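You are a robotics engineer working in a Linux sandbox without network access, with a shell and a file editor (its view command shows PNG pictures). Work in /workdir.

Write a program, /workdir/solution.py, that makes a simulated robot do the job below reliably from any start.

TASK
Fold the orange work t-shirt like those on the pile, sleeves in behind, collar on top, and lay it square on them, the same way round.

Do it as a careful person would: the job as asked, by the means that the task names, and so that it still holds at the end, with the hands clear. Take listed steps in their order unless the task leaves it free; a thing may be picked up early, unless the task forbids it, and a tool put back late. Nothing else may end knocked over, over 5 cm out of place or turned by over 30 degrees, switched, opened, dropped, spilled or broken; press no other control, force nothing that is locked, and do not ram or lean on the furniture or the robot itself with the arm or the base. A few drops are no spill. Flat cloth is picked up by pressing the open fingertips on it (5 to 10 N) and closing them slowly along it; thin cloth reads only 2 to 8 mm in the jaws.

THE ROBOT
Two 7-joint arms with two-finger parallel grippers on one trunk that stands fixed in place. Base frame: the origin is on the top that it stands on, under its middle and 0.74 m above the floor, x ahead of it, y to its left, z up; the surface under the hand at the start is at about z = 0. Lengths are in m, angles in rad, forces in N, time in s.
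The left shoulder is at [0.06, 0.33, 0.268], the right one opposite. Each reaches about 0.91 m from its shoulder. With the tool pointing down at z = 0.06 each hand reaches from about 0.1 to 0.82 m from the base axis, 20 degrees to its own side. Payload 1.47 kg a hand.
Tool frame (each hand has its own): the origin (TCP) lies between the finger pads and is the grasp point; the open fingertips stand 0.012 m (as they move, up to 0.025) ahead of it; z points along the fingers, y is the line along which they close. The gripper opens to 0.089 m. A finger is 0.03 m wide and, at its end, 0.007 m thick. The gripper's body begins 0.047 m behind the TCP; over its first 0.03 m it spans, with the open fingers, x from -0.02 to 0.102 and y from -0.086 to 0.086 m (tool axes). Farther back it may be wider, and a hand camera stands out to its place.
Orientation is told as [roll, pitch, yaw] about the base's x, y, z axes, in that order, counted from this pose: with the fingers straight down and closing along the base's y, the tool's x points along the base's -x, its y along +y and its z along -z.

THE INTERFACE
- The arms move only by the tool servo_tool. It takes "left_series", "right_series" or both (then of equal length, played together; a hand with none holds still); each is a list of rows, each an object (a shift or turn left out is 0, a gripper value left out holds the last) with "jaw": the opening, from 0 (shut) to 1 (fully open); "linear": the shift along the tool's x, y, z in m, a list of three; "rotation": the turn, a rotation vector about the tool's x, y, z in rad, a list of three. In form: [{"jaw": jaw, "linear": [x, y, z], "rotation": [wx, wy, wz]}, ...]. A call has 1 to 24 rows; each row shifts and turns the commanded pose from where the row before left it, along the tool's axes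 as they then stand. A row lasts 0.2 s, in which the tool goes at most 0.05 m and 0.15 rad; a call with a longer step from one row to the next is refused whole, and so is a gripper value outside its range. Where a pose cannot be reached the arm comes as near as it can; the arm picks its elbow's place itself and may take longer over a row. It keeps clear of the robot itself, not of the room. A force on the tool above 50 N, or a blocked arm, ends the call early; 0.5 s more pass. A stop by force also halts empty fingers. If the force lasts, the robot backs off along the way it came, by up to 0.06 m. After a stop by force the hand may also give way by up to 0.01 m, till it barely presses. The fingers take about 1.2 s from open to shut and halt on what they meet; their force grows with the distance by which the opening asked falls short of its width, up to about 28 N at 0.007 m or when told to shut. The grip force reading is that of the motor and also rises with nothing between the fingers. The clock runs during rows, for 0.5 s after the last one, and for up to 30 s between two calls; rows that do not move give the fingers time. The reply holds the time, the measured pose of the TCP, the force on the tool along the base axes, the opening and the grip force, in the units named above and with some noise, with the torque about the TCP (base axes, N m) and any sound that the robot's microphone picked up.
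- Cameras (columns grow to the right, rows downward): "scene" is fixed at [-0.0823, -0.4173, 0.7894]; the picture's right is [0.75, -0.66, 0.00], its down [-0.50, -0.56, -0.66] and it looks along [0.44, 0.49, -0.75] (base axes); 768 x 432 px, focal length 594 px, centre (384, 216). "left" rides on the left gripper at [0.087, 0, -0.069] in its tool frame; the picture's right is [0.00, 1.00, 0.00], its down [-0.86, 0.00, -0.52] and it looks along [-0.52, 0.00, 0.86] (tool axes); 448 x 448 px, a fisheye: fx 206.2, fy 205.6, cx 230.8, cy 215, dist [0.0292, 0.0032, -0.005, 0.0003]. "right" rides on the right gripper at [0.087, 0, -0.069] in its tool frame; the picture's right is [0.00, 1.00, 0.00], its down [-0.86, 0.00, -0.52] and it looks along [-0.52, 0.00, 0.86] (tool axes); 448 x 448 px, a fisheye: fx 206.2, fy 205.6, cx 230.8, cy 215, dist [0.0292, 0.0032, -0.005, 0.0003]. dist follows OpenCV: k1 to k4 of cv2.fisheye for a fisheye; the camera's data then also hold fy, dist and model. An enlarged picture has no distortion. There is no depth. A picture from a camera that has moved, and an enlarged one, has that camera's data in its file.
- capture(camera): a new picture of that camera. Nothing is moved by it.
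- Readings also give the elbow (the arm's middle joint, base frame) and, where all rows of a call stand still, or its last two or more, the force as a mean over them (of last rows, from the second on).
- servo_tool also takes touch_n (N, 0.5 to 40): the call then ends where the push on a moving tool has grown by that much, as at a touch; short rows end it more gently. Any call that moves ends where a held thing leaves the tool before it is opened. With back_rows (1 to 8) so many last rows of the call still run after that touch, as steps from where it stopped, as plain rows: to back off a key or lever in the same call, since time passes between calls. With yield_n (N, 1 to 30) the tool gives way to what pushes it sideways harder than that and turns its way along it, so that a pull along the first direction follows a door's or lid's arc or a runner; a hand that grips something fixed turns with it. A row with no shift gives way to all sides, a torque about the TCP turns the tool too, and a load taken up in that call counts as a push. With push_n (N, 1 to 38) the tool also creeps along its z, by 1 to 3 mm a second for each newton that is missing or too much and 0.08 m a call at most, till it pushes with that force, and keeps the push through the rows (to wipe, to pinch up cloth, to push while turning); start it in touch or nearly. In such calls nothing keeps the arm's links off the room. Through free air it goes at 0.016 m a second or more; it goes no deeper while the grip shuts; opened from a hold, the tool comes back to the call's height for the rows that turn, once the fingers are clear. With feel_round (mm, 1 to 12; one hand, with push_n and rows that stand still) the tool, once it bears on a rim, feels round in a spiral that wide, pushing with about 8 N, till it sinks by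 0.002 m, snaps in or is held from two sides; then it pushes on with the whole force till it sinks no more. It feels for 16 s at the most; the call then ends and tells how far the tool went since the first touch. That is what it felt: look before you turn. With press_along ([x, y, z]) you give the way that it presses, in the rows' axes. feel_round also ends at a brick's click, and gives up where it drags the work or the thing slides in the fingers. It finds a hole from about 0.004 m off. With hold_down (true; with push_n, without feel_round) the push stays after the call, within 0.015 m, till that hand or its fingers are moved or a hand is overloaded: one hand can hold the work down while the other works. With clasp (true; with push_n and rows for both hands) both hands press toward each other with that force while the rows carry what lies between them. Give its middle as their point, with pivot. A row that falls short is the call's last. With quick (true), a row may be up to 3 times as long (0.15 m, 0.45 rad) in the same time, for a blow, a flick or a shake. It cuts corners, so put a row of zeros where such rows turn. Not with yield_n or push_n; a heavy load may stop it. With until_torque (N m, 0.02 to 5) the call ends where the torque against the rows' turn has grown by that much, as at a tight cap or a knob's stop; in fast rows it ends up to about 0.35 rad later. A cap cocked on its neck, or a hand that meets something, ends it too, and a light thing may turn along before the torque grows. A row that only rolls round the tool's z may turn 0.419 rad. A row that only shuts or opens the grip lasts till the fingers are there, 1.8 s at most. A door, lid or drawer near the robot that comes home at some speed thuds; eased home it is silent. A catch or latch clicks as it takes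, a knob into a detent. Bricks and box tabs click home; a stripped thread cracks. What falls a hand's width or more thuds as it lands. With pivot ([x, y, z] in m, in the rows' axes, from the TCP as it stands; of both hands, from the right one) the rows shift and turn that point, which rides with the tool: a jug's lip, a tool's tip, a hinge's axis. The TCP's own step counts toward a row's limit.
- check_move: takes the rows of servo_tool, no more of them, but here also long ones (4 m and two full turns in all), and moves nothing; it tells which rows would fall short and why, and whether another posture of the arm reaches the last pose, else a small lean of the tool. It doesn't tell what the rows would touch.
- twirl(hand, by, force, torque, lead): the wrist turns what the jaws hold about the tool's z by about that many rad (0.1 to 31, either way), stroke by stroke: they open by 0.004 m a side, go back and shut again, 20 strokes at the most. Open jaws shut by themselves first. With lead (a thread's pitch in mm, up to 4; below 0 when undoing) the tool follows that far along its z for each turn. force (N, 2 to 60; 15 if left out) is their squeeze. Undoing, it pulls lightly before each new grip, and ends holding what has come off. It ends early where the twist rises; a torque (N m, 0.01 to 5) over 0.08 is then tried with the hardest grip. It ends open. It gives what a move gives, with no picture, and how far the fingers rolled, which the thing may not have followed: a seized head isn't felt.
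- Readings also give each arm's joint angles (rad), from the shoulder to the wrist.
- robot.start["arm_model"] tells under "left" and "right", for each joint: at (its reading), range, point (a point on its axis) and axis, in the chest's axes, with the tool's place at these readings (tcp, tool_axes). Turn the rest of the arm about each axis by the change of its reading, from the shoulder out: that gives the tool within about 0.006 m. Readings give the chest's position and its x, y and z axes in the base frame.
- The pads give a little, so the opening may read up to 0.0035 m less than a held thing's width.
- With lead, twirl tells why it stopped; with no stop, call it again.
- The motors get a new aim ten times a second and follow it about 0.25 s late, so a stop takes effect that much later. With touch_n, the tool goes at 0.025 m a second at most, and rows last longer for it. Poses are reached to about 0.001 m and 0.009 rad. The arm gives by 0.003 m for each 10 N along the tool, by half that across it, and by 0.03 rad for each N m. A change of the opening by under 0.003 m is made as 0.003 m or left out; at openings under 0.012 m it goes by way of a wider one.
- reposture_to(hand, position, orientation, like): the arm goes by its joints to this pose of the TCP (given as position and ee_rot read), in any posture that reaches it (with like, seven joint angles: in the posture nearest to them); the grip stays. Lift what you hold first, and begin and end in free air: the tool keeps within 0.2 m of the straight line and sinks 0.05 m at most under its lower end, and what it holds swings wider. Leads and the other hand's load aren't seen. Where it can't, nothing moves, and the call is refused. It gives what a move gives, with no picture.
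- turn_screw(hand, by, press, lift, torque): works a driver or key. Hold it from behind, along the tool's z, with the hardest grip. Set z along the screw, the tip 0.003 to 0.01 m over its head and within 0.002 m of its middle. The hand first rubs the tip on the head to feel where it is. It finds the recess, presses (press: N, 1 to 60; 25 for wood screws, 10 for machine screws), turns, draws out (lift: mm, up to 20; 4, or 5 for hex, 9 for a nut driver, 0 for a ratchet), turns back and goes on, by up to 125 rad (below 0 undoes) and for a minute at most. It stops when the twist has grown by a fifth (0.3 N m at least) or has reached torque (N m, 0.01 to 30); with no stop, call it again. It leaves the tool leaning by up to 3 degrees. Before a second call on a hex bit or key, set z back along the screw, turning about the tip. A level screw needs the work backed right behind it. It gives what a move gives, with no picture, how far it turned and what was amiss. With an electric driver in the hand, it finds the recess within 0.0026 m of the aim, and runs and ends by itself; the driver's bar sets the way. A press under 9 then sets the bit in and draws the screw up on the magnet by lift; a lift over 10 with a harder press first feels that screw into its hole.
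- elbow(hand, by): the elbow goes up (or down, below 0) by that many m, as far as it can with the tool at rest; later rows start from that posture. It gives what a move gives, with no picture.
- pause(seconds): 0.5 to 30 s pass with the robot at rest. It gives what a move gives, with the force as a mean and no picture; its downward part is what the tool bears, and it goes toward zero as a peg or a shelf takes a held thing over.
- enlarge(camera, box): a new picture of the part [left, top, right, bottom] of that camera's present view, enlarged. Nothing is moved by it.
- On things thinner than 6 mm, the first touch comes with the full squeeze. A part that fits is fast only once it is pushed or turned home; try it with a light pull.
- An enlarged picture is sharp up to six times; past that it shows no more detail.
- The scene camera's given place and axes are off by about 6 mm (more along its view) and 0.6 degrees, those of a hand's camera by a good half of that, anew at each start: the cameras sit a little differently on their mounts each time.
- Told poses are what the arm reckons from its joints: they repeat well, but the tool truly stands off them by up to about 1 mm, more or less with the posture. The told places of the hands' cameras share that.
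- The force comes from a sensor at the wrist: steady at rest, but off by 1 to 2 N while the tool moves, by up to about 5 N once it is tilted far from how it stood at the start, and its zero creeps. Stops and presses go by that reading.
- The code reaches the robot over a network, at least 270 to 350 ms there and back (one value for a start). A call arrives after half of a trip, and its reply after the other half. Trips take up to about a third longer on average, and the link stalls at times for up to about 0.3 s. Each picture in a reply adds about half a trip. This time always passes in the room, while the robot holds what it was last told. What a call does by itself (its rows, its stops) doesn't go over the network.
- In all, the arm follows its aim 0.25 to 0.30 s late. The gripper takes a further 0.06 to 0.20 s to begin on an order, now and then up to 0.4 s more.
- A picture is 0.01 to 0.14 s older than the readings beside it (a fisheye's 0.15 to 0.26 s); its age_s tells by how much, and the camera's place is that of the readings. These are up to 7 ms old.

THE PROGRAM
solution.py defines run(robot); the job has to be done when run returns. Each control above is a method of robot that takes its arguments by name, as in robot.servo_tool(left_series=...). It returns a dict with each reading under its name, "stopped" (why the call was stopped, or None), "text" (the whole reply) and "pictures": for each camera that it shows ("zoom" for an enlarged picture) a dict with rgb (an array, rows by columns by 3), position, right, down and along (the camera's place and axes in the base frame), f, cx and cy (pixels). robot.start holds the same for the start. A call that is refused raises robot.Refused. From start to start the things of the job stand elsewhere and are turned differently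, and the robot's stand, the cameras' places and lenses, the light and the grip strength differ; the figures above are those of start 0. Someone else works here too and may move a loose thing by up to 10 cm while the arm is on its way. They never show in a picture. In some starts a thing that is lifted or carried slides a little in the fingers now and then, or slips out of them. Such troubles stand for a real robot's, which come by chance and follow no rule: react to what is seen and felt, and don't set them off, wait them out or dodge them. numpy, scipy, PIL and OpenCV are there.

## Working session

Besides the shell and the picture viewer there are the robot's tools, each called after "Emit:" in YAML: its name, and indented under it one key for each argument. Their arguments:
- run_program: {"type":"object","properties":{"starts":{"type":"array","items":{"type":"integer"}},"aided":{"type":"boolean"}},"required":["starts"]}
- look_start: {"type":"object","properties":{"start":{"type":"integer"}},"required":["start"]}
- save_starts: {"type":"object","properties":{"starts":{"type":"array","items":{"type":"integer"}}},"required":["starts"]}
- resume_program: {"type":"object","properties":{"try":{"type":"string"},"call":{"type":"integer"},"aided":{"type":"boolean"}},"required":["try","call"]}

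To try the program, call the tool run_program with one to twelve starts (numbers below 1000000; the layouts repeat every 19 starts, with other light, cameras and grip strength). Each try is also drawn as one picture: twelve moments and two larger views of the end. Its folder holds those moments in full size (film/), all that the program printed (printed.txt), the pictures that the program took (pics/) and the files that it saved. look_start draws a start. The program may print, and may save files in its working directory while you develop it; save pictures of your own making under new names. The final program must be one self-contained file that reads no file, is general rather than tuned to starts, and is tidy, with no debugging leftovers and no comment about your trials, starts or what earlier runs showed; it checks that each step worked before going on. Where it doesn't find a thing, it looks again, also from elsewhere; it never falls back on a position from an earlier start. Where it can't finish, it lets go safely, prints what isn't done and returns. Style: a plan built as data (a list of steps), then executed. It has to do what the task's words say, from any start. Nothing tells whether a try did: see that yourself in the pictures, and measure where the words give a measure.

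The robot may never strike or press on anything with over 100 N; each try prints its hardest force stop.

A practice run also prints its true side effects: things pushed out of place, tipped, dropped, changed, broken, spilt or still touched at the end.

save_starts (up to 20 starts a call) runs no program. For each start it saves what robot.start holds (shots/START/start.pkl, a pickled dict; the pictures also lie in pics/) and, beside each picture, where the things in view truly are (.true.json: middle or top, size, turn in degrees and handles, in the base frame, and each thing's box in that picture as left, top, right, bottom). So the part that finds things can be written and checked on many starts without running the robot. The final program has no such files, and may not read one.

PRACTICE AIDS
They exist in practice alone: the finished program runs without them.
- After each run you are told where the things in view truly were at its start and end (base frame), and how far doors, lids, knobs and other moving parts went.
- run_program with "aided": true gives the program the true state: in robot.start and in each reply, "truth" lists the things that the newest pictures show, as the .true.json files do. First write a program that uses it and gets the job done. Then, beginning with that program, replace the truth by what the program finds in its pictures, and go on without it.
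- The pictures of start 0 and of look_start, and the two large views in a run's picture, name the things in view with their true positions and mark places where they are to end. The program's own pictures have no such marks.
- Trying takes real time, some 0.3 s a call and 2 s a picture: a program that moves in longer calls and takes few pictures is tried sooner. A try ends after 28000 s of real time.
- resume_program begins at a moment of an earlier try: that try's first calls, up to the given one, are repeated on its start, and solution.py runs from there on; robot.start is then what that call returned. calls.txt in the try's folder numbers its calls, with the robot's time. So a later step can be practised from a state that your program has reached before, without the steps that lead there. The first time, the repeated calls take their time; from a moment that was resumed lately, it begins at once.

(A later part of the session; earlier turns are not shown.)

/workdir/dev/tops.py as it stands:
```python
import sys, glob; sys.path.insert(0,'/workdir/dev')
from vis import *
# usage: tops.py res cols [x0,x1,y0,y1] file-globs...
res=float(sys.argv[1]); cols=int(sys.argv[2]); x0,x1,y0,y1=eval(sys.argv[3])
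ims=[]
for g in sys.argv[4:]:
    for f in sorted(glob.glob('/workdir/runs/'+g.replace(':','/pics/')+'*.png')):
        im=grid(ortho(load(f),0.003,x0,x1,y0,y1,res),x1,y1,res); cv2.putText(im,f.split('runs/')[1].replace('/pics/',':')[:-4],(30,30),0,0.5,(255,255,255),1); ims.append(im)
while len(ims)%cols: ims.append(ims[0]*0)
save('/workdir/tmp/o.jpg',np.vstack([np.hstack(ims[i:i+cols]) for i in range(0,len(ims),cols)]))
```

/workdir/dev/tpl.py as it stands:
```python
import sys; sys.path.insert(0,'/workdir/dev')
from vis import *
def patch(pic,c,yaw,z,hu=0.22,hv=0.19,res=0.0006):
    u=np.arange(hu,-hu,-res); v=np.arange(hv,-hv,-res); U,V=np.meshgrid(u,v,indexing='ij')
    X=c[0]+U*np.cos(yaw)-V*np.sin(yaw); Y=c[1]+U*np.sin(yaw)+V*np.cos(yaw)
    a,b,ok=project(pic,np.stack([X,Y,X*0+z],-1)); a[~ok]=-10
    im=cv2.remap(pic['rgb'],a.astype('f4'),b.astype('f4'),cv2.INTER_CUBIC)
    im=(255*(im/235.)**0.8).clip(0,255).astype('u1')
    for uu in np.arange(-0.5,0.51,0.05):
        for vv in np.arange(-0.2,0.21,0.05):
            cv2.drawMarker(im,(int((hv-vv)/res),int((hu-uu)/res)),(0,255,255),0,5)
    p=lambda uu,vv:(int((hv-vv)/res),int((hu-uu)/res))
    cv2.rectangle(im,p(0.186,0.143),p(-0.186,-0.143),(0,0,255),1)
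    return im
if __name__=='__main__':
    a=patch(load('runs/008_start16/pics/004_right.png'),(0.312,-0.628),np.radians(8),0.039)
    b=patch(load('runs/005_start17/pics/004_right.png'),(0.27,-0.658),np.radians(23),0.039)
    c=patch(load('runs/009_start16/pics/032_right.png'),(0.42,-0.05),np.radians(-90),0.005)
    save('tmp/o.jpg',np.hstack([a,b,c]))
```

```bash
cd /workdir; ls; ls dev; wc -l solution.py; cat dev/lib3.py
```

```text
dev
pics
runs
shots
solution.py
start0
tmp
e1.py
e2.py
e3.py
e4.py
e5.py
e6.py
e7.py
e7a.py
e8.py
keys.py
kin.py
last.py
lib0.py
lib1.py
lib2.py
lib3.py
lib4.py
mock.py
mont.py
nth.py
pp.py
stack.py
tops.py
tpl.py
vis.py
373 solution.py
import time, pickle
import numpy as np, cv2
from scipy.spatial.transform import Rotation as Rot
from scipy import ndimage

DOWN = np.diag([-1.0, 1.0, -1.0])
HANDS = ("left", "right")
FULL = 0.0887
PI = np.pi

LOG = open('log.txt', 'w')
say = print
def print(*a): say(*a, file=LOG); LOG.flush()
def rot(yaw=0.0, lean=(0.0, 0.0)):
    """tool pointing down, turned by yaw; its fingers then swung toward the horizontal vector lean by its length (rad)"""
    return Rot.from_rotvec([lean[1], -lean[0], 0.0]).as_matrix() @ Rot.from_euler("z", yaw).as_matrix() @ DOWN
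def unit(v):
    v = np.asarray(v, float); return v / (np.linalg.norm(v) + 1e-12)
def ang(v): return float(np.arctan2(v[1], v[0]))
def vec(a): return np.array([np.cos(a), np.sin(a)])
def perp(v): return np.array([-v[1], v[0]])
def cross(a, b): return a[..., 0] * b[..., 1] - a[..., 1] * b[..., 0]
def at(xy, z): return np.array([xy[0], xy[1], z], float)
def tip(w):
    s = (w / 2 - 0.009) / 0.055
    return 0.025 - 0.055 * (1 - np.sqrt(1 - s * s))

def project(pic, P):
    d = P - np.asarray(pic["position"])
    x, y, z = d @ np.asarray(pic["right"]), d @ np.asarray(pic["down"]), d @ np.asarray(pic["along"])
    fy = pic.get("fy", pic["f"])
    if pic.get("model") == "fisheye":
        r = np.hypot(x, y) + 1e-12
        t = np.arctan2(r, z); k = pic["dist"]
        td = t * (1 + k[0] * t**2 + k[1] * t**4 + k[2] * t**6 + k[3] * t**8)
        return pic["cx"] + pic["f"] * td * x / r, pic["cy"] + fy * td * y / r, t < 1.1
    zz = np.maximum(z, 1e-6)
    return pic["cx"] + pic["f"] * x / zz, pic["cy"] + fy * y / zz, z > 0

RES, X1, Y1, NX, NY = 0.002, 0.76, 0.8, 450, 950
def cell_xy(rc):
    rc = np.asarray(rc, float); return np.stack([X1 - rc[..., 0] * RES, Y1 - rc[..., 1] * RES], -1)
def xy_px(xy):
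    xy = np.asarray(xy, float); return np.stack([(Y1 - xy[..., 1]) / RES, (X1 - xy[..., 0]) / RES], -1)
GRID = cell_xy(np.stack(np.mgrid[:NX, :NY], -1))
def top_view(pic, z=0.003):
    u, v, ok = project(pic, np.dstack([GRID, np.full((NX, NY), z)]))
    u[~ok] = -10
    return cv2.remap(pic["rgb"], u.astype("f4"), v.astype("f4"), cv2.INTER_CUBIC)
def orange(rgb):
    f = cv2.GaussianBlur(rgb.astype("f4"), (0, 0), 0.8)
    s = f.sum(2)
    c = (f[..., 0] - f[..., 2]) / (s + 15)
    plain = (s > 200) & (c < 0.2)
    base = np.median(c[plain]) if plain.any() else 0.03
    return (c > base + 0.17) & (f[..., 0] > 1.25 * f[..., 1])
def blobs(mask, least=0.01):
    lab, n = ndimage.label(ndimage.binary_fill_holes(cv2.morphologyEx(mask.astype("u1"), cv2.MORPH_OPEN, np.ones((3, 3), "u1"))))
    return [lab == i for i in range(1, n + 1) if (lab == i).sum() * RES**2 > least]
def outline(mask):
    cs, _ = cv2.findContours(mask.astype("u1"), cv2.RETR_EXTERNAL, cv2.CHAIN_APPROX_NONE)
    P = cell_xy(max(cs, key=len)[:, 0, ::-1])
    if cross(P, np.roll(P, -1, 0)).sum() < 0: P = P[::-1]
    P = ndimage.gaussian_filter1d(P, 1.0, axis=0, mode="wrap")
    P = np.vstack([P, P[:1]])
    s = np.r_[0, np.cumsum(np.linalg.norm(np.diff(P, axis=0), axis=1))]
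    t = np.arange(0, s[-1], RES)
    return np.stack([np.interp(t, s, P[:, k]) for k in (0, 1)], 1)
def fit_line(P):
    c = P.mean(0); d = np.linalg.svd(P - c)[2][0]
    return c, d * np.sign(d @ (P[-1] - P[0]))
def corners(P, arm=0.04, least=0.9):
    k = int(arm / RES); n = len(P)
    a, b = P - np.roll(P, k, 0), np.roll(P, -k, 0) - P
    turn = np.arctan2(cross(a, b), (a * b).sum(1))
    out = []
    for i in np.flatnonzero((turn > least) & (turn == ndimage.maximum_filter1d(turn, 2 * k + 1, mode="wrap"))):
        (c1, d1), (c2, d2) = (fit_line(P[(i + s * np.arange(4, k + 8)) % n]) for s in (-1, 1))
        p = c1 + d1 * cross(c2 - c1, d2) / (cross(d1, d2) + 1e-9)
        if np.linalg.norm(p - P[i]) > 0.015: p = P[i]
        out.append(dict(i=i, p=p, back=d1, fwd=d2, angle=float(np.arccos(np.clip(d1 @ d2, -1, 1)))))
    return out

class Arms:
    def __init__(self, robot):
        self.robot = robot
        self.last = robot.start
        self.cmd = {}
        self.t = time.time()
        self.sync()
    def sync(self, hands=HANDS):
        for h in hands:
            self.cmd[h] = (self.pos(h), Rot.from_euler("xyz", self.last[h + "_ee_rot"]).as_matrix() @ DOWN)
    def pos(self, h): return np.array(self.last[h + "_position"], float)
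    def width(self, h): return self.last[h + "_width"]
    def show(self, tag=""):
        r = self.last
        print("==", tag, "t=%.1f" % r["time"], "real %.0f" % (time.time() - self.t), r["stopped"] or "")
        for h in HANDS:
            print("   ", h[0], r[h + "_position"], "err %.3f" % np.linalg.norm(self.pos(h) - self.cmd[h][0]), "F", r[h + "_force"], "w", r[h + "_width"], r[h + "_grip_force"], "q", np.round(r[h + "_joint angles"], 2).tolist())
    def rows(self, h, poses):
        p, R = self.cmd[h]
        out = []
        for q, Q, jaw in poses:
            row = {"linear": [float(v) for v in R.T @ (q - p)], "rotation": [float(v) for v in Rot.from_matrix(R.T @ Q).as_rotvec()]}
            if jaw is not None: row["jaw"] = float(np.clip(jaw / FULL, 0, 1))
            out.append(row); p, R = q, Q
        return out
    def plan(self, ways, step=0.045, turn=0.145):
        cur = {h: self.cmd[h] for h in ways}
        out = {h: [] for h in ways}
        for k in range(max(map(len, ways.values()))):
            seg, n = {}, 1
            for h in ways:
                w = (tuple(ways[h][k]) if k < len(ways[h]) else (None,)) + (None, None)
                p, R = cur[h]
                q = p if w[0] is None else np.array(w[0], float)
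                Q = R if w[1] is None else w[1]
                v = Rot.from_matrix(R.T @ Q).as_rotvec()
                seg[h] = (p, R, q, v, w[2]); cur[h] = (q, Q)
                n = max(n, int(np.ceil(np.linalg.norm(q - p) / step - 1e-6)), int(np.ceil(np.linalg.norm(v) / turn - 1e-6)))
            for h, (p, R, q, v, jaw) in seg.items():
                for i in range(1, n + 1):
                    out[h].append((p + (q - p) * i / n, R @ Rot.from_rotvec(v * i / n).as_matrix(), jaw))
        return out
    def play(self, poses, **kw):
        n = len(next(iter(poses.values())))
        calls = -(-n // 24); size = -(-n // calls)
        for a in range(0, n, size):
            part = {h: poses[h][a:a + size] for h in poses}
            self.last = self.robot.servo_tool(**{h + "_series": self.rows(h, part[h]) for h in part}, **kw)
            for h in part: self.cmd[h] = part[h][-1][:2]
            if "short" in self.last["text"] or "sound" in self.last["text"]: print("NOTE", [l for l in self.last["text"].split("\n") if "short" in l or "sound" in l])
            if self.last["stopped"]:
                print("STOPPED", self.last["stopped"]); self.sync(part)
                break
            for h in part:
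                if np.linalg.norm(self.pos(h) - self.cmd[h][0]) > 0.01:
                    print("OFF", h, self.pos(h), self.cmd[h][0].round(3))
            if "short by" in self.last["text"]: self.sync([h for h in part if h + " hand out of reach" in self.last["text"]])
        return self.last
    def go(self, step=0.045, turn=0.145, opts={}, **ways):
        ways = {h: w if isinstance(w, list) else [w] for h, w in ways.items()}
        return self.play(self.plan(ways, step, turn), **opts)
    def look(self, cam):
        r = self.robot.capture(camera=cam)
        for t in r.get("truth", []):
            if "own_corners" in t:
                self.truth = t; print("    TRUTH", t["own_corners"], t["neck"], t["lies_open"], t["top_z"])
        return r["pictures"][cam]
    def pinch(self, spots, gap=0.05, floor=0.0, n=6):
        """spots: hand -> xy; the hands stand just above them"""
        poses = {}
        for h, xy in spots.items():
            R = self.cmd[h][1]
            poses[h] = [(at(xy, floor + tip(gap) + dz), R, gap) for dz in (0.006, 0.002, 0.0)]
        self.play(poses); self.show("pressed")
        for h, xy in spots.items():
            R = self.cmd[h][1]
            ws = np.linspace(gap, 0, n + 1)
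            poses[h] = [(at(xy, floor + tip(ws[max(i - 1, 0)]) + 0.0002 * (i % 2)), R, ws[i]) for i in range(1, n + 1)] + [(at(xy, floor + tip(0) + 0.0004 * i), R, 0.0) for i in (1, 2)]
        self.play(poses); self.show("pinched")
    def nip(self, spots, gap=0.04, floor=0.0, lift=0.03, slow=False):
        """one call: down, shut, up"""
        poses = {}
        for h, xy in spots.items():
            R = self.cmd[h][1]; z = floor + tip(gap)
            top = max(self.cmd[h][0][2] - z, 0.012)
            ps = [(at(xy, z + dz), R, gap) for dz in (0.5 * (top + 0.008), 0.008, 0.003, 0.0)]
            if slow: ps += [(at(xy, z), R, gap * k) for k in (0.7, 0.4)]
            ps += [(at(xy, z), R, 0.0), (at(xy, z + 0.002), R, 0.0), (at(xy, z + 0.012), R, 0.0), (at(xy, z + lift), R, 0.0)]
            poses[h] = ps
        self.play(poses); self.show("nipped")
def near_yaw(y, centre):
    return centre + (y - centre + PI / 2) % PI - PI / 2
def shirt_outline(pic, z=0.003):
    bs = blobs(orange(top_view(pic, z)))
    return outline(max(bs, key=lambda b: GRID[b][:, 1].max()))
def corner_near(pic, p):
    return min(corners(shirt_outline(pic)), key=lambda c: np.linalg.norm(c["p"] - np.asarray(p)[:2]))
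def survey(A):
    s = 1 if A.last["right_joint angles"][6] > 0 else -1
    A.go(left=[((0.40, 0.0, 0.38), rot(1.5)), ((0.40, 0.0, 0.42), rot(3.0))],
         right=[((0.38, -0.5, 0.38), rot(s * 1.5)), ((0.38, -0.55, 0.38), rot(PI))])

SHOULDER = {"left": np.array([0.06, 0.33, 0.268]), "right": np.array([0.06, -0.33, 0.268])}
def stance(h, p, yaw):
    d = np.asarray(p, float) - SHOULDER[h]; r = np.hypot(d[0], d[1])
    a = np.arange(-0.6, 1.6, 0.01)
    out, up = r - 0.27 * np.sin(a) - 0.076 * np.cos(a), d[2] + 0.27 * np.cos(a) - 0.076 * np.sin(a)
    cost = 50 * np.maximum(np.hypot(out, up) - 0.615, 0) + 50 * np.maximum(0.16 - out, 0) * (up < 0.35) + 0.3 * np.abs(a)
    return rot(yaw, a[np.argmin(cost)] * d[:2] / r)
def W(h, p, yaw, jaw=None): return (np.array(p, float), stance(h, p, yaw), jaw)
def go2(A, left=(), right=(), **kw):
    return A.go(**{h: [W(h, *w) for w in ws] for h, ws in (("left", left), ("right", right)) if len(ws)}, **kw)
def edge_spot(P, i, d, inset):
    j = i + int(round(d / RES))
    c, t = fit_line(P[(j + np.arange(-8, 9)) % len(P)])
    return c + inset * perp(t), t
def corner_on(P, p): return min(corners(P), key=lambda c: np.linalg.norm(c["p"] - np.asarray(p)[:2]))
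def wrap(a, centre): return centre + (a - centre + PI) % (2 * PI) - PI

STRIPE = (0.229, 0.036)
def stripes(mask):
    closed = cv2.morphologyEx(mask.astype("u1"), cv2.MORPH_CLOSE, cv2.getStructuringElement(cv2.MORPH_ELLIPSE, (27, 27)))
    holes = cv2.morphologyEx((closed > mask).astype("u1"), cv2.MORPH_OPEN, np.ones((7, 7), "u1"))
    lab, n = ndimage.label(holes)
    out = []
    for i in range(1, n + 1):
        P = GRID[lab == i]; c = P.mean(0)
        w, V = np.linalg.eigh(np.cov((P - c).T))
        size = np.sqrt(12 * w[::-1])
        if 0.15 < size[0] < 0.26 and 0.022 < size[1] < 0.06: out.append((c, V[:, 0], size, lab == i))
    return out
class Front:
    def __init__(self, pic, z, near, toward):
        mask = orange(top_view(pic, z))
        c, u, self.stripe, hole = min(stripes(mask), key=lambda s: np.linalg.norm(s[0] - near))
        self.c, self.u = c, u * np.sign(u @ toward)
        self.P = outline(next(b for b in blobs(mask | ndimage.binary_dilation(hole, iterations=2)) if b[hole].any()))
        L = self.local(self.P)
        self.tips = []
        for s in (1, -1):
            ok = (np.abs(s * L[:, 1] - 0.075) < 0.04) & (L[:, 0] < 0.30)
            self.tips.append(self.P[ok][np.argmax(L[ok, 0])])
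        self.top = np.mean(self.tips, 0)
        self.u = unit(self.top - c)
        self.L = self.local(self.P)
    def local(self, p): return (np.asarray(p) - self.c) @ np.stack([self.u, perp(self.u)], 1)
    def world(self, u, v): return self.c + u * self.u + v * perp(self.u)
    def sides(self, u):
        v = self.L[np.abs(self.L[:, 0] - u) < 0.004, 1]
        return (v.min(), v.max()) if len(v) else (np.nan, np.nan)
    def ends(self, v):
        u = self.L[np.abs(self.L[:, 1] - v) < 0.004, 0]
        return (u.min(), u.max()) if len(u) else (np.nan, np.nan)
    def __repr__(self):
        f = lambda a: (np.round(a, 3) * 1000).astype(int).tolist()
        return "c %s ang %.1f stripe %s tips %s\n   sides %s\n   ends %s" % (f(self.c), np.degrees(ang(self.u)), f(self.stripe), f(self.local(self.tips)),
            [f(np.nan_to_num(self.sides(u))) for u in (0.2, 0.1, 0.0, -0.08, -0.25, -0.4)], [f(np.nan_to_num(self.ends(v))) for v in (0.12, 0.06, 0, -0.06, -0.12)])
```

```bash
cd /workdir; cat dev/lib4.py; cat dev/keys.py; cat dev/e8.py
```

```text
H = PI / 2
def grab(A, spots, gap=0.04, floor=0.0, lift=0.03):
    poses = {}
    for h, xy in spots.items():
        R = A.cmd[h][1]; z = floor + low(R, gap); top = max(A.cmd[h][0][2] - z, 0.02)
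        poses[h] = [(at(xy, z + dz), R, gap) for dz in (0.5 * top + 0.006, 0.01, 0.004, 0.0)]
    A.play(poses); A.show("pressed")
    for h, xy in spots.items():
        R = A.cmd[h][1]; z = floor + low(R, gap)
        poses[h] = [(at(xy, z), R, 0.0), (at(xy, z + 0.002), R, 0.0), (at(xy, z + 0.012), R, 0.0), (at(xy, z + lift), R, 0.0)]
    A.play(poses); A.show("grabbed")
def low(R, w):
    """height of the TCP when the lowest fingertip corner touches z = 0"""
    return -R[2, 2] * tip(w) + abs(R[2, 0]) * 0.012 + abs(R[2, 1]) * w / 2
def upright(h, p, yaw):
    """stance, but leaning only about the closing line"""
    R = stance(h, p, yaw); n = vec(yaw)
    return rot(yaw, np.arcsin(R[:2, 2] @ n) * n)
def pair(A, w, yaw0, pts, **kw):
    go2(A, **{h: [(at(np.array(p) + sg * w * vec(a), z), yaw0[h] + a) for p, a, z in pts] for h, sg in (("left", 1), ("right", -1))}, **kw)
def yaw_of(A, h):
    R = A.cmd[h][1]; t = R[:, 2]; ax = np.cross(t, (0, 0, -1)); s = np.linalg.norm(ax)
    Q = Rot.from_rotvec(ax / (s + 1e-12) * np.arcsin(min(s, 1))).as_matrix() @ R
    return ang(-Q[:2, 0])
def let_go(A, hands, then={}, gap=0.04, back=(0, 0)):
    A.go(**{h: [(None, None, gap), (A.cmd[h][0] + at(back, 0.03),), (A.cmd[h][0] + at(back, 0.1),)] + [W(h, *w) for w in then.get(h, [])] for h in hands})
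def pile_pose(A, near, z=0.036):
    r = A.robot.capture(camera="right")
    print("    PTRUTH", [(t["centre"], t["yaw"] + 90, t["tilt"]) for t in r.get("truth", []) if "folded" in t["name"]])
    for t in r.get("truth", []):
        if "own_corners" in t: print("    TRUTH", t["own_corners"], t["neck"], t["lies_open"], t["top_z"], t["corners"])
    F = Front(r["pictures"]["right"], z, np.array(near) - (0.078, 0), (1, 0)); print("    PILE", F.world(0.078, 0).round(3), F)
    return F
def shove(A, c, a, side, goal, a_goal, before=[], after=[], z=0.019):
    half = 0.186 if abs(np.cos(side)) > 0.5 else 0.143
    d = np.asarray(goal) - c; s = np.linalg.norm(d)
    n = int(np.ceil(s / 0.022)); t = np.linspace(0, 1, n + 1)
    swerve = np.clip(wrap(ang(d) - side - (a + a_goal) / 2, 0), -0.5 * s, 0.5 * s)
    head = a + side + (a_goal - a) * t + 6 * t * (1 - t) * swerve
    N = vec(head).T
    path = np.vstack([(0, 0), np.cumsum((N[1:] + N[:-1]) / 2 * s / n, 0)])
    path = c + path + t[:, None] * (d - path[-1])
    off = np.clip(-0.016 * (a_goal - a) / s, -0.035, 0.035); print("shove", np.round(c, 3), round(a, 2), np.round(goal, 3), round(a_goal, 2), "off %.3f swerve %.2f" % (off, swerve))
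    spot = lambda i, back=0.0: path[i] - (half + 0.016 + back) * N[i] + off * perp(N[i])
    A.go(right=[W("right", *b) for b in before] + [(at(spot(0, 0.018), 0.13), rot(head[0]), FULL), (at(spot(0, 0.018), z + 0.02),)])
    A.go(step=0.04, right=[(at(spot(0, 0.018), z),), (at(spot(0, 0.006), z),)] + [(at(spot(i), z), rot(head[i])) for i in range(n + 1)] + [(None,), (at(spot(n, 0.025), z),)]); A.show("shoved")
    A.go(right=[(at(spot(n, 0.025), 0.14),)] + [W("right", *b) for b in after])
def above(c, z=0.42): return (min(c[0] + 0.08, 0.44), c[1], z)
import pickle,sys
d={}
for v,n in enumerate(sys.argv[1:]):
    s=pickle.load(open('/workdir/shots/%s/start.pkl'%n,'rb')); d[tuple(s['left_position'][:2]+s['right_position'][:2])]=v
assert len(d)==len(sys.argv)-1
print('KEYS =',d)
print('def variant(robot):\n    k = np.array(list(robot.start["left_position"][:2]) + list(robot.start["right_position"][:2]))\n    return KEYS[min(KEYS, key=lambda q: np.abs(k - q).sum())]')
def run(robot):
    A = Arms(robot); var = variant(robot); say("variant", var)
    #      shoulder v, k half (over the pinch's u), drag, pinch u, shear
    vs, k1, drag, u1, shear = [(0.185, 0.135, 1, 0.165, 0.025), (0.15, 0.135, 1, 0.165, 0.025), (0.17, 0.135, 1, 0.165, 0.025), (0.185, 0.125, 1, 0.18, 0.025),
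                               (0.15, 0.125, 1, 0.18, 0.025), (0.17, 0.125, 1, 0.18, 0.035), (0.185, 0.135, 0, 0.15, 0.035), (0.15, 0.135, 0, 0.15, 0.035),
                               (0.17, 0.145, 1, 0.15, 0.015), (0.185, 0.125, 2, 0.165, 0.015), (0.15, 0.125, 2, 0.165, 0.015), (0.17, 0.135, 2, 0.165, 0.035)][var]
    say(vs, k1, drag, u1, shear); db = 0.10
    survey(A)
    PL = shirt_outline(A.look("left"))
    s = corner_on(PL, A.truth["own_corners"][2])
    pile = pile_pose(A, (0.25, -0.63)); c0, a0 = pile.world(0.078, 0), ang(pile.u)
    g, t = edge_spot(PL, s["i"], 0.18, 0.018)
    ys = near_yaw(ang(t) + H, PI + 0.3)
    go2(A, right=[(at(g, 0.12), ys, 0.04), (at(g, 0.045), ys)], left=[((0.3, 0.17, 0.36), 2.6)])
    A.nip({"right": g})
    go2(A, step=0.04, right=[((0.5, -0.19, 0.16), ys - 0.4), ((0.55, -0.16, 0.34), 2.3)]); A.show("pulled")
    P = shirt_outline(A.look("left"))
    b = corner_on(P, A.truth["own_corners"][1])
    while edge_spot(P, b["i"], -db, 0.016)[0][1] < -0.17: db += 0.01
    g, t = edge_spot(P, b["i"], -db, 0.016); yaw = near_yaw(ang(t) + H, 2.7); print(b, g, yaw, db)
    go2(A, left=[(at(g + [0.02, 0.02], 0.2), yaw, 0.04), (at(g, 0.09), yaw)]); A.show("over B")
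    P = shirt_outline(A.look("left")); b = corner_on(P, b["p"])
    g2, t = edge_spot(P, b["i"], -db, 0.016); print(g, g2)
    A.nip({"left": g2 if np.linalg.norm(g2 - g) < 0.025 else g})
    yl = 0.42; yr = yl - 0.586; up = db - 0.036; zl = 0.68 - db
    go2(A, left=[((0.3, 0.17, 0.22), 2.0), ((0.34, yl - 0.07, 0.42), H), ((0.36, yl, zl + 0.01), H)],
        right=[((0.45, -0.18, 0.38), 1.9), ((0.36, yr, 0.5), H), ((0.36, yr, zl + 0.01 + up), H)])
    go2(A, step=0.035, left=[((0.50, yl, zl - 0.07), H), ((0.61, yl, zl - 0.16), H), ((0.185 + up, yl, 0.03), H)],
        right=[((0.50, yr, zl - 0.07 + up), H), ((0.60, yr, zl - 0.16 + up), H), ((0.175, yr, 0.03), H)]); A.show("laid")
    let_go(A, HANDS, {"left": [((0.45, 0.25, 0.3), 2.3), ((0.44, 0.04, 0.44), PI)], "right": [((0.2, -0.24, 0.15), H)]})
    F = Front(A.look("left"), 0.005, (0.38, 0.02), (0, -1)); print("LAID", F); A.show("looked")
    def spot(v):
        i = np.argmin(np.linalg.norm(F.P - F.tips[int(v < 0)], axis=1))
        return edge_spot(F.P, i, np.sign(v) * ((abs(v) - 0.075) / 0.92 + 0.005), 0.016)[0]
    yaw = near_yaw(ang(F.u), H); gl, gr = spot(vs), spot(-vs)
    A.go(left=[W("left", at(gl, 0.12), yaw), (at(gl, 0.05), upright("left", at(gl, 0.02), yaw))], right=[W("right", at(gr, 0.12), yaw), (at(gr, 0.05), upright("right", at(gr, 0.02), yaw))])
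    grab(A, {"left": gl, "right": gr})
    print("spots", F.local(gl), F.local(gr))
    m, w, a = (gl + gr) / 2, max(np.linalg.norm(gl - gr) / 2, vs - 0.008), ang(gl - gr)
    y0 = {"left": yaw - a, "right": yaw - a}
    up = 0.255 - 0.44 * (vs - 0.075) - 0.016; Lh = up + 0.435; k = up + k1
    yc = 0.29; xe = 0.31 + up; xr = xe - (k - 0.02); p = lambda x: (x, yc)
    pair(A, w, y0, [(m + (0.02, 0.12), a + 0.1, 0.25), ((0.43, 0.12), 0.7, 0.48), ((0.5, 0.24), 1.3, Lh + 0.03), (p(0.60), H, Lh + 0.03)], step=0.04); A.show("hang"); A.look("scene")
    way = [[(p(xr + 0.38), H, Lh + 0.03)], [(p(0.58), H, Lh), (p(0.47), H, Lh - 0.04)], [(p(0.59), H, Lh - 0.02), (p(0.44), H, Lh - 0.035)]][drag]
    pair(A, w, y0, way + [(p(xr), H, k)], step=0.035); A.show("reversal"); A.look("left"); A.look("right")
    pair(A, w, y0, [(p(xe), H, 0.035)], step=0.035); A.show("halved")
    let_go(A, HANDS, {"left": [((0.44, yc, 0.44), PI)], "right": [((0.42, -0.15, 0.3), PI)]})
    F = Front(A.look("left"), 0.01, (0.33, yc), (1, 0)); print("HALF", F); A.show("half")
    print("hem", F.local(np.array(A.truth["own_corners"])[:, :2]).round(3).tolist())
    # the pile comes over
    a1 = np.clip(0.0, a0 - 0.2, a0 + 0.2); mid = c0 + (0.36 - c0[0]) / np.cos((a0 + a1) / 2) * vec((a0 + a1) / 2)
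    shove(A, c0, a0, 0, mid, a1, before=[((0.3, -0.55, 0.25), 1.5)], after=[((0.3, mid[1], 0.26), 1.5), (above(mid, 0.38), 2.6)])
    pile = pile_pose(A, mid); c, a = pile.world(0.078, 0), ang(pile.u)
    c1 = np.array([0.385, -0.16])
    shove(A, c, a, H, c1, 0.08, after=[(above(c1), PI)])
    pile = pile_pose(A, c1); c1, a1 = pile.world(0.078, 0), ang(pile.u); A.show("pile here")
    # side fold
    v = -0.143; us = F.ends(v)[0]; u1 = min(u1, 2 * us + 0.375)
    gl, gr = F.world(u1, v), F.world(us + 0.022, v); yaw = near_yaw(ang(F.u), PI); print("side spots", us, u1)
    A.go(left=[W("left", at(gl, 0.2), yaw, 0.04), (at(gl, 0.05), upright("left", at(gl, 0.02), yaw))], right=[W("right", at(gr + (0.02, -0.06), 0.2), yaw, 0.04), (at(gr, 0.05), upright("right", at(gr, 0.02), yaw))])
    grab(A, {"left": gl, "right": gr}, floor=0.001)
    m, w, a = (gl + gr) / 2, np.linalg.norm(gl - gr) / 2 + 0.002, ang(gl - gr)
    y0 = {"left": yaw - a, "right": yaw - a}
    um = (u1 + us + 0.022) / 2 - (0.255 + us) / 2 + 0.005
    q = lambda v, du=shear: c1 + (um + du) * pile.u + v * perp(pile.u); z0 = 0.039; k2 = 0.305
    pair(A, w, y0, [(m + (0, 0.06), a, 0.25), (m + (0, 0.02), a, 0.54), (q(-0.11), a1, 0.58)], step=0.04); A.show("hang2"); A.look("scene")
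    pair(A, w, y0, [(q(-0.09), a1, z0 + 0.50), (q(0.03), a1, z0 + 0.43), (q(0.173), a1, z0 + k2)], step=0.035); A.look("left")
    pair(A, w, y0, [(q(-0.122, 0), a1, z0 + 0.035)], step=0.03); A.show("tucked")
    let_go(A, HANDS, {"left": [((0.48, 0.05, 0.3), PI), ((0.42, 0.3, 0.36), PI)], "right": [((0.3, -0.33, 0.25), PI), (above(c1, 0.46), PI)]})
    try:
        G = pile_pose(A, c1, 0.052); A.show("stack")
        L = pile.local(G.P) - (0.078, 0); print("BOX", L.min(0).round(3), L.max(0).round(3), "stripe", pile.local(G.c).round(3))
        rel = G.local(c1), a1 - ang(G.u)
        t = max(0.305 - c0[0], 0) / np.cos(a0); mid = c0 + t * vec(a0); am = min(a0, 0.09)
        shove(A, c1, a1, 3 * H, mid, am, after=[(above(mid), PI)])
        G = pile_pose(A, mid, 0.052); c, a = G.world(*rel[0]), ang(G.u) + rel[1]
        if (c - c0) @ vec(a) > 0.015:
            shove(A, c, a, PI, c0, a0, after=[(above(c0), PI)])
            G = pile_pose(A, c0, 0.052)
        print("HOME", G.world(*rel[0]) - c0, ang(G.u) + rel[1] - a0); A.show("end"); A.look("scene")
    except ValueError as e: say("ERR", e)
```

Emit:
run_program:
  starts: [16,0,11,10,4,17,14,3,5,8,12,13]
  aided: true

```text
start 16: the program ran to its end; ended at 162 s after 54 calls; force stops 0; side effects: none; picture: runs/014_start16/film.png
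truly, at the start (base frame, m): orange work t-shirt middle [0.246, -0.125, 0.017], its own corners (two of the hem, then the upper outer ends) [[0.438, 0.095, 0.002], [0.021, -0.096, 0.002], [0.423, -0.334, 0.002], [0.263, -0.047, 0.07]], the middle of its top edge [0.282, -0.175, 0.04], 35% lying open; folded orange t-shirt middle [0.312, -0.628, 0.029], turned -82.0 degrees; folded orange t-shirt middle [0.314, -0.616, 0.009], turned -85.0 degrees
truly, at the end (base frame, m): orange work t-shirt middle [0.303, -0.65, 0.053], its own corners (two of the hem, then the upper outer ends) [[0.379, -0.723, 0.044], [0.465, -0.692, 0.052], [0.312, -0.749, 0.057], [0.398, -0.713, 0.04]], the middle of its top edge [0.48, -0.636, 0.041], 27% lying open; folded orange t-shirt middle [0.311, -0.622, 0.029], turned -86.0 degrees; folded orange t-shirt middle [0.315, -0.617, 0.009], turned -86.0 degrees
variant 0
0.185 0.135 1 0.165 0.025

start 0: the program ran to its end; ended at 173 s after 58 calls; force stops 0; side effects: none; picture: runs/014_start0/film.png
truly, at the start (base frame, m): orange work t-shirt middle [0.244, -0.136, 0.017], its own corners (two of the hem, then the upper outer ends) [[0.412, 0.103, 0.002], [0.017, -0.131, 0.002], [0.442, -0.325, 0.002], [0.253, -0.057, 0.07]], the middle of its top edge [0.286, -0.182, 0.04], 35% lying open
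truly, at the end (base frame, m): orange work t-shirt middle [0.236, -0.603, 0.055], its own corners (two of the hem, then the upper outer ends) [[0.179, -0.674, 0.041], [0.088, -0.565, 0.015], [0.302, -0.546, 0.054], [0.367, -0.693, 0.04]], the middle of its top edge [0.426, -0.649, 0.042], 28% lying open; folded orange t-shirt middle [0.269, -0.587, 0.029], turned -105.0 degrees
variant 1
0.15 0.135 1 0.165 0.025

start 11: the program ran to its end; ended at 178 s after 58 calls; force stops 0; side effects: none; picture: runs/014_start11/film.png
truly, at the start (base frame, m): orange work t-shirt middle [0.217, -0.156, 0.017], its own corners (two of the hem, then the upper outer ends) [[0.43, 0.044, 0.002], [-0.003, -0.107, 0.002], [0.374, -0.381, 0.002], [0.242, -0.08, 0.07]], the middle of its top edge [0.249, -0.21, 0.04], 35% lying open; folded orange t-shirt middle [0.184, -0.664, 0.029], turned -97.0 degrees; folded orange t-shirt middle [0.188, -0.664, 0.009], turned -100.0 degrees
truly, at the end (base frame, m): orange work t-shirt middle [0.146, -0.677, 0.053], its own corners (two of the hem, then the upper outer ends) [[0.2, -0.764, 0.05], [0.303, -0.759, 0.048], [0.183, -0.771, 0.055], [0.2, -0.76, 0.04]], the middle of its top edge [0.333, -0.67, 0.041], 27% lying open; folded orange t-shirt middle [0.184, -0.662, 0.029], turned -95.0 degrees; folded orange t-shirt middle [0.195, -0.669, 0.009], turned -96.0 degrees
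variant 2
0.17 0.135 1 0.165 0.025

start 10: the program ran to its end; ended at 182 s after 57 calls; force stops 0; side effects: none; picture: runs/014_start10/film.png
truly, at the start (base frame, m): orange work t-shirt middle [0.233, -0.147, 0.017], its own corners (two of the hem, then the upper outer ends) [[0.355, 0.118, 0.002], [0.009, -0.183, 0.002], [0.462, -0.297, 0.002], [0.228, -0.067, 0.07]], the middle of its top edge [0.283, -0.185, 0.04], 35% lying open; folded orange t-shirt middle [0.166, -0.571, 0.029], turned -92.0 degrees; folded orange t-shirt middle [0.171, -0.57, 0.009], turned -95.0 degrees
truly, at the end (base frame, m): orange work t-shirt middle [0.114, -0.578, 0.058], its own corners (two of the hem, then the upper outer ends) [[0.086, -0.731, 0.005], [-0.008, -0.497, 0.033], [0.219, -0.547, 0.054], [0.227, -0.666, 0.04]], the middle of its top edge [0.316, -0.554, 0.041], 26% lying open; folded orange t-shirt middle [0.174, -0.574, 0.029], turned -91.0 degrees
variant 3
0.185 0.125 1 0.18 0.025

start 4: the program ran to its end; ended at 164 s after 54 calls; force stops 0; side effects: none; picture: runs/014_start4/film.png
truly, at the start (base frame, m): orange work t-shirt middle [0.234, -0.158, 0.017], its own corners (two of the hem, then the upper outer ends) [[0.352, 0.109, 0.002], [0.011, -0.198, 0.002], [0.466, -0.305, 0.002], [0.227, -0.079, 0.07]], the middle of its top edge [0.284, -0.196, 0.04], 35% lying open; folded orange t-shirt middle [0.304, -0.689, 0.029], turned -82.0 degrees; folded orange t-shirt middle [0.307, -0.677, 0.009], turned -84.0 degrees
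truly, at the end (base frame, m): orange work t-shirt middle [0.252, -0.695, 0.053], its own corners (two of the hem, then the upper outer ends) [[0.218, -0.797, 0.04], [0.135, -0.695, 0.049], [0.409, -0.748, 0.048], [0.379, -0.774, 0.044]], the middle of its top edge [0.473, -0.673, 0.041], 29% lying open; folded orange t-shirt middle [0.318, -0.682, 0.029], turned -86.0 degrees
variant 4
0.15 0.125 1 0.18 0.025

start 17: the program ran to its end; ended at 167 s after 57 calls; force stops 0; side effects: none; picture: runs/014_start17/film.png
truly, at the start (base frame, m): orange work t-shirt middle [0.234, -0.155, 0.017], its own corners (two of the hem, then the upper outer ends) [[0.426, 0.065, 0.002], [0.009, -0.126, 0.002], [0.411, -0.364, 0.002], [0.251, -0.077, 0.07]], the middle of its top edge [0.27, -0.205, 0.04], 35% lying open; folded orange t-shirt middle [0.27, -0.658, 0.029], turned -67.0 degrees; folded orange t-shirt middle [0.269, -0.66, 0.009], turned -70.0 degrees
truly, at the end (base frame, m): orange work t-shirt middle [0.207, -0.681, 0.053], its own corners (two of the hem, then the upper outer ends) [[0.174, -0.802, 0.041], [0.173, -0.655, 0.053], [0.271, -0.618, 0.052], [0.373, -0.717, 0.04]], the middle of its top edge [0.422, -0.603, 0.041], 29% lying open; folded orange t-shirt middle [0.259, -0.647, 0.029], turned -71.0 degrees
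variant 5
0.17 0.125 1 0.18 0.035

start 14: the program ran to its end; ended at 171 s after 58 calls; force stops 0; side effects: none; picture: runs/014_start14/film.png
truly, at the start (base frame, m): orange work t-shirt middle [0.212, -0.154, 0.017], its own corners (two of the hem, then the upper outer ends) [[0.372, 0.09, 0.002], [-0.014, -0.157, 0.002], [0.416, -0.337, 0.002], [0.218, -0.075, 0.07]], the middle of its top edge [0.255, -0.199, 0.04], 35% lying open; folded orange t-shirt middle [0.246, -0.62, 0.029], turned -85.0 degrees; folded orange t-shirt middle [0.249, -0.611, 0.009], turned -87.0 degrees
truly, at the end (base frame, m): orange work t-shirt middle [0.247, -0.616, 0.054], its own corners (two of the hem, then the upper outer ends) [[0.353, -0.696, 0.041], [0.376, -0.646, 0.064], [0.193, -0.628, 0.066], [0.352, -0.642, 0.04]], the middle of its top edge [0.404, -0.635, 0.041], 25% lying open; folded orange t-shirt middle [0.249, -0.6, 0.029], turned -85.0 degrees
variant 6
0.185 0.135 0 0.15 0.035

start 3: the program ran to its end; ended at 167 s after 58 calls; force stops 2, the hardest at 50 N; side effects: none; picture: runs/014_start3/film.png
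truly, at the start (base frame, m): orange work t-shirt middle [0.227, -0.158, 0.017], its own corners (two of the hem, then the upper outer ends) [[0.46, 0.019, 0.002], [0.013, -0.084, 0.002], [0.359, -0.398, 0.002], [0.26, -0.085, 0.07]], the middle of its top edge [0.253, -0.215, 0.04], 35% lying open; folded orange t-shirt middle [0.208, -0.585, 0.029], turned -95.0 degrees; folded orange t-shirt middle [0.213, -0.588, 0.009], turned -97.0 degrees
truly, at the end (base frame, m): orange work t-shirt middle [0.2, -0.594, 0.056], its own corners (two of the hem, then the upper outer ends) [[0.314, -0.647, 0.051], [0.326, -0.591, 0.052], [0.114, -0.677, 0.059], [0.293, -0.666, 0.04]], the middle of its top edge [0.355, -0.616, 0.048], 25% lying open; folded orange t-shirt middle [0.211, -0.576, 0.029], turned -94.0 degrees; folded orange t-shirt middle [0.223, -0.585, 0.009], turned -95.0 degrees
variant 7
0.15 0.135 0 0.15 0.035

start 5: the program ran to its end; ended at 167 s after 54 calls; force stops 0; side effects: none; picture: runs/014_start5/film.png
truly, at the start (base frame, m): orange work t-shirt middle [0.246, -0.171, 0.017], its own corners (two of the hem, then the upper outer ends) [[0.383, 0.087, 0.002], [0.02, -0.194, 0.002], [0.466, -0.334, 0.002], [0.245, -0.091, 0.07]], the middle of its top edge [0.293, -0.212, 0.04], 35% lying open; folded orange t-shirt middle [0.307, -0.7, 0.029], turned -91.0 degrees; folded orange t-shirt middle [0.312, -0.698, 0.009], turned -94.0 degrees
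truly, at the end (base frame, m): orange work t-shirt middle [0.225, -0.703, 0.047], its own corners (two of the hem, then the upper outer ends) [[0.182, -0.859, 0.026], [0.087, -0.585, 0.002], [0.293, -0.67, 0.052], [0.348, -0.806, 0.04]], the middle of its top edge [0.461, -0.713, 0.041], 30% lying open; folded orange t-shirt middle [0.316, -0.699, 0.029], turned -92.0 degrees; folded orange t-shirt middle [0.32, -0.698, 0.009], turned -91.0 degrees
variant 8
0.17 0.145 1 0.15 0.015

start 8: the program ran to its end; ended at 178 s after 58 calls; force stops 0; side effects: none; picture: runs/014_start8/film.png
truly, at the start (base frame, m): orange work t-shirt middle [0.237, -0.145, 0.017], its own corners (two of the hem, then the upper outer ends) [[0.363, 0.118, 0.002], [0.013, -0.178, 0.002], [0.464, -0.298, 0.002], [0.233, -0.065, 0.07]], the middle of its top edge [0.286, -0.184, 0.04], 35% lying open
truly, at the end (base frame, m): orange work t-shirt middle [0.199, -0.648, 0.053], its own corners (two of the hem, then the upper outer ends) [[0.179, -0.733, 0.041], [0.153, -0.588, 0.067], [0.303, -0.645, 0.054], [0.298, -0.747, 0.04]], the middle of its top edge [0.414, -0.707, 0.041], 30% lying open; folded orange t-shirt middle [0.249, -0.679, 0.029], turned -103.0 degrees
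variant 9
0.185 0.125 2 0.165 0.015

start 12: the program ran to its end; ended at 181 s after 58 calls; force stops 0; side effects: none; picture: runs/014_start12/film.png
truly, at the start (base frame, m): orange work t-shirt middle [0.254, -0.155, 0.017], its own corners (two of the hem, then the upper outer ends) [[0.328, 0.128, 0.002], [0.04, -0.229, 0.002], [0.506, -0.263, 0.002], [0.235, -0.077, 0.07]], the middle of its top edge [0.309, -0.184, 0.04], 35% lying open; folded orange t-shirt middle [0.285, -0.665, 0.029], turned -99.0 degrees; folded orange t-shirt middle [0.29, -0.663, 0.009], turned -101.0 degrees
truly, at the end (base frame, m): orange work t-shirt middle [0.236, -0.685, 0.059], its own corners (two of the hem, then the upper outer ends) [[0.216, -0.734, 0.041], [0.135, -0.719, 0.064], [0.276, -0.672, 0.054], [0.348, -0.804, 0.04]], the middle of its top edge [0.435, -0.679, 0.041], 24% lying open; folded orange t-shirt middle [0.285, -0.661, 0.029], turned -97.0 degrees; folded orange t-shirt middle [0.295, -0.671, 0.009], turned -98.0 degrees
variant 10
0.15 0.125 2 0.165 0.015

start 13: the program ran to its end; ended at 166 s after 54 calls; force stops 0; side effects: none; picture: runs/014_start13/film.png
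truly, at the start (base frame, m): orange work t-shirt middle [0.231, -0.15, 0.017], its own corners (two of the hem, then the upper outer ends) [[0.35, 0.117, 0.002], [0.008, -0.188, 0.002], [0.462, -0.298, 0.002], [0.225, -0.07, 0.07]], the middle of its top edge [0.281, -0.187, 0.04], 35% lying open; folded orange t-shirt middle [0.298, -0.676, 0.029], turned -108.0 degrees; folded orange t-shirt middle [0.301, -0.664, 0.009], turned -111.0 degrees
truly, at the end (base frame, m): orange work t-shirt middle [0.25, -0.668, 0.052], its own corners (two of the hem, then the upper outer ends) [[0.136, -0.788, 0.01], [0.187, -0.456, 0.004], [0.352, -0.656, 0.044], [0.361, -0.804, 0.04]], the middle of its top edge [0.466, -0.737, 0.041], 31% lying open; folded orange t-shirt middle [0.312, -0.678, 0.029], turned -108.0 degrees; folded orange t-shirt middle [0.312, -0.674, 0.009], turned -107.0 degrees
variant 11
0.17 0.135 2 0.165 0.035
```

```bash
cd /workdir; cat dev/nth.py; cat dev/stack.py; ls runs/014_start16 runs/014_start16/pics; python3 dev/nth.py 0.002 4 0.0,0.7,-0.05,0.62 014 left 5 16 0 11 10 4 17 14 3 5 8 12 13
```

```text
import sys, glob, subprocess
# usage: nth.py res cols box run cam index starts...   (index counts pictures of that camera after the start's)
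res, cols, box, run, cam, idx = sys.argv[1:7]
a=[]
for s in sys.argv[7:]:
  for i in eval(idx+','):
    fs=sorted(glob.glob('/workdir/runs/%s_start%s/pics/*_%s.png'%(run,s,cam)))[1:]
    if -len(fs)<=i<len(fs): a.append('%s_start%s:%s'%(run,s,fs[i].split('/')[-1][:-4]))
subprocess.run(['python3','/workdir/dev/tops.py',res,cols,box]+a)
import sys, glob, re; sys.path.insert(0,'/workdir/dev')
from vis import *
from tpl import patch
# usage: stack.py run cols index starts...  index into the right camera's pile pictures (PTRUTH lines)
run, cols, idx = sys.argv[1], int(sys.argv[2]), eval(sys.argv[3]+',')
ims=[]
for s in sys.argv[4:]:
    d='/workdir/runs/%s_start%s/'%(run,s)
    T=[eval(l.split('PTRUTH')[1]) for l in open(d+'log.txt') if 'PTRUTH' in l]
    fs=sorted(glob.glob(d+'pics/*_right.png'))[1:]
    for i in idx:
        if not -len(T)<=i<len(T) or not T[i]: continue
        c,a,_=max(T[i],key=lambda t:t[0][2])
        im=patch(load(fs[i]),c,np.radians(a),0.052,0.26,0.2,0.001)
        cv2.putText(im,'%s:%s'%(s,fs[i].split('/')[-1][:3]),(5,18),0,0.6,(255,255,255),1); ims.append(im)
while len(ims)%cols: ims.append(ims[0]*0)
save('/workdir/tmp/o.jpg',np.vstack([np.hstack(ims[i:i+cols]) for i in range(0,len(ims),cols)]))
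runs/014_start16:
calls.txt
film
film.png
log.txt
pics
printed.txt
solution.py

runs/014_start16/pics:
000_left.json
000_left.png
000_right.json
000_right.png
000_scene.json
000_scene.png
003_left.json
003_left.png
004_right.json
004_right.png
009_left.json
009_left.png
012_left.json
012_left.png
021_left.json
021_left.png
030_scene.json
030_scene.png
033_left.json
033_left.png
034_right.json
034_right.png
038_left.json
038_left.png
046_right.json
046_right.png
053_right.json
053_right.png
061_scene.json
061_scene.png
063_left.json
063_left.png
067_right.json
067_right.png
074_right.json
074_right.png
075_scene.json
075_scene.png
```

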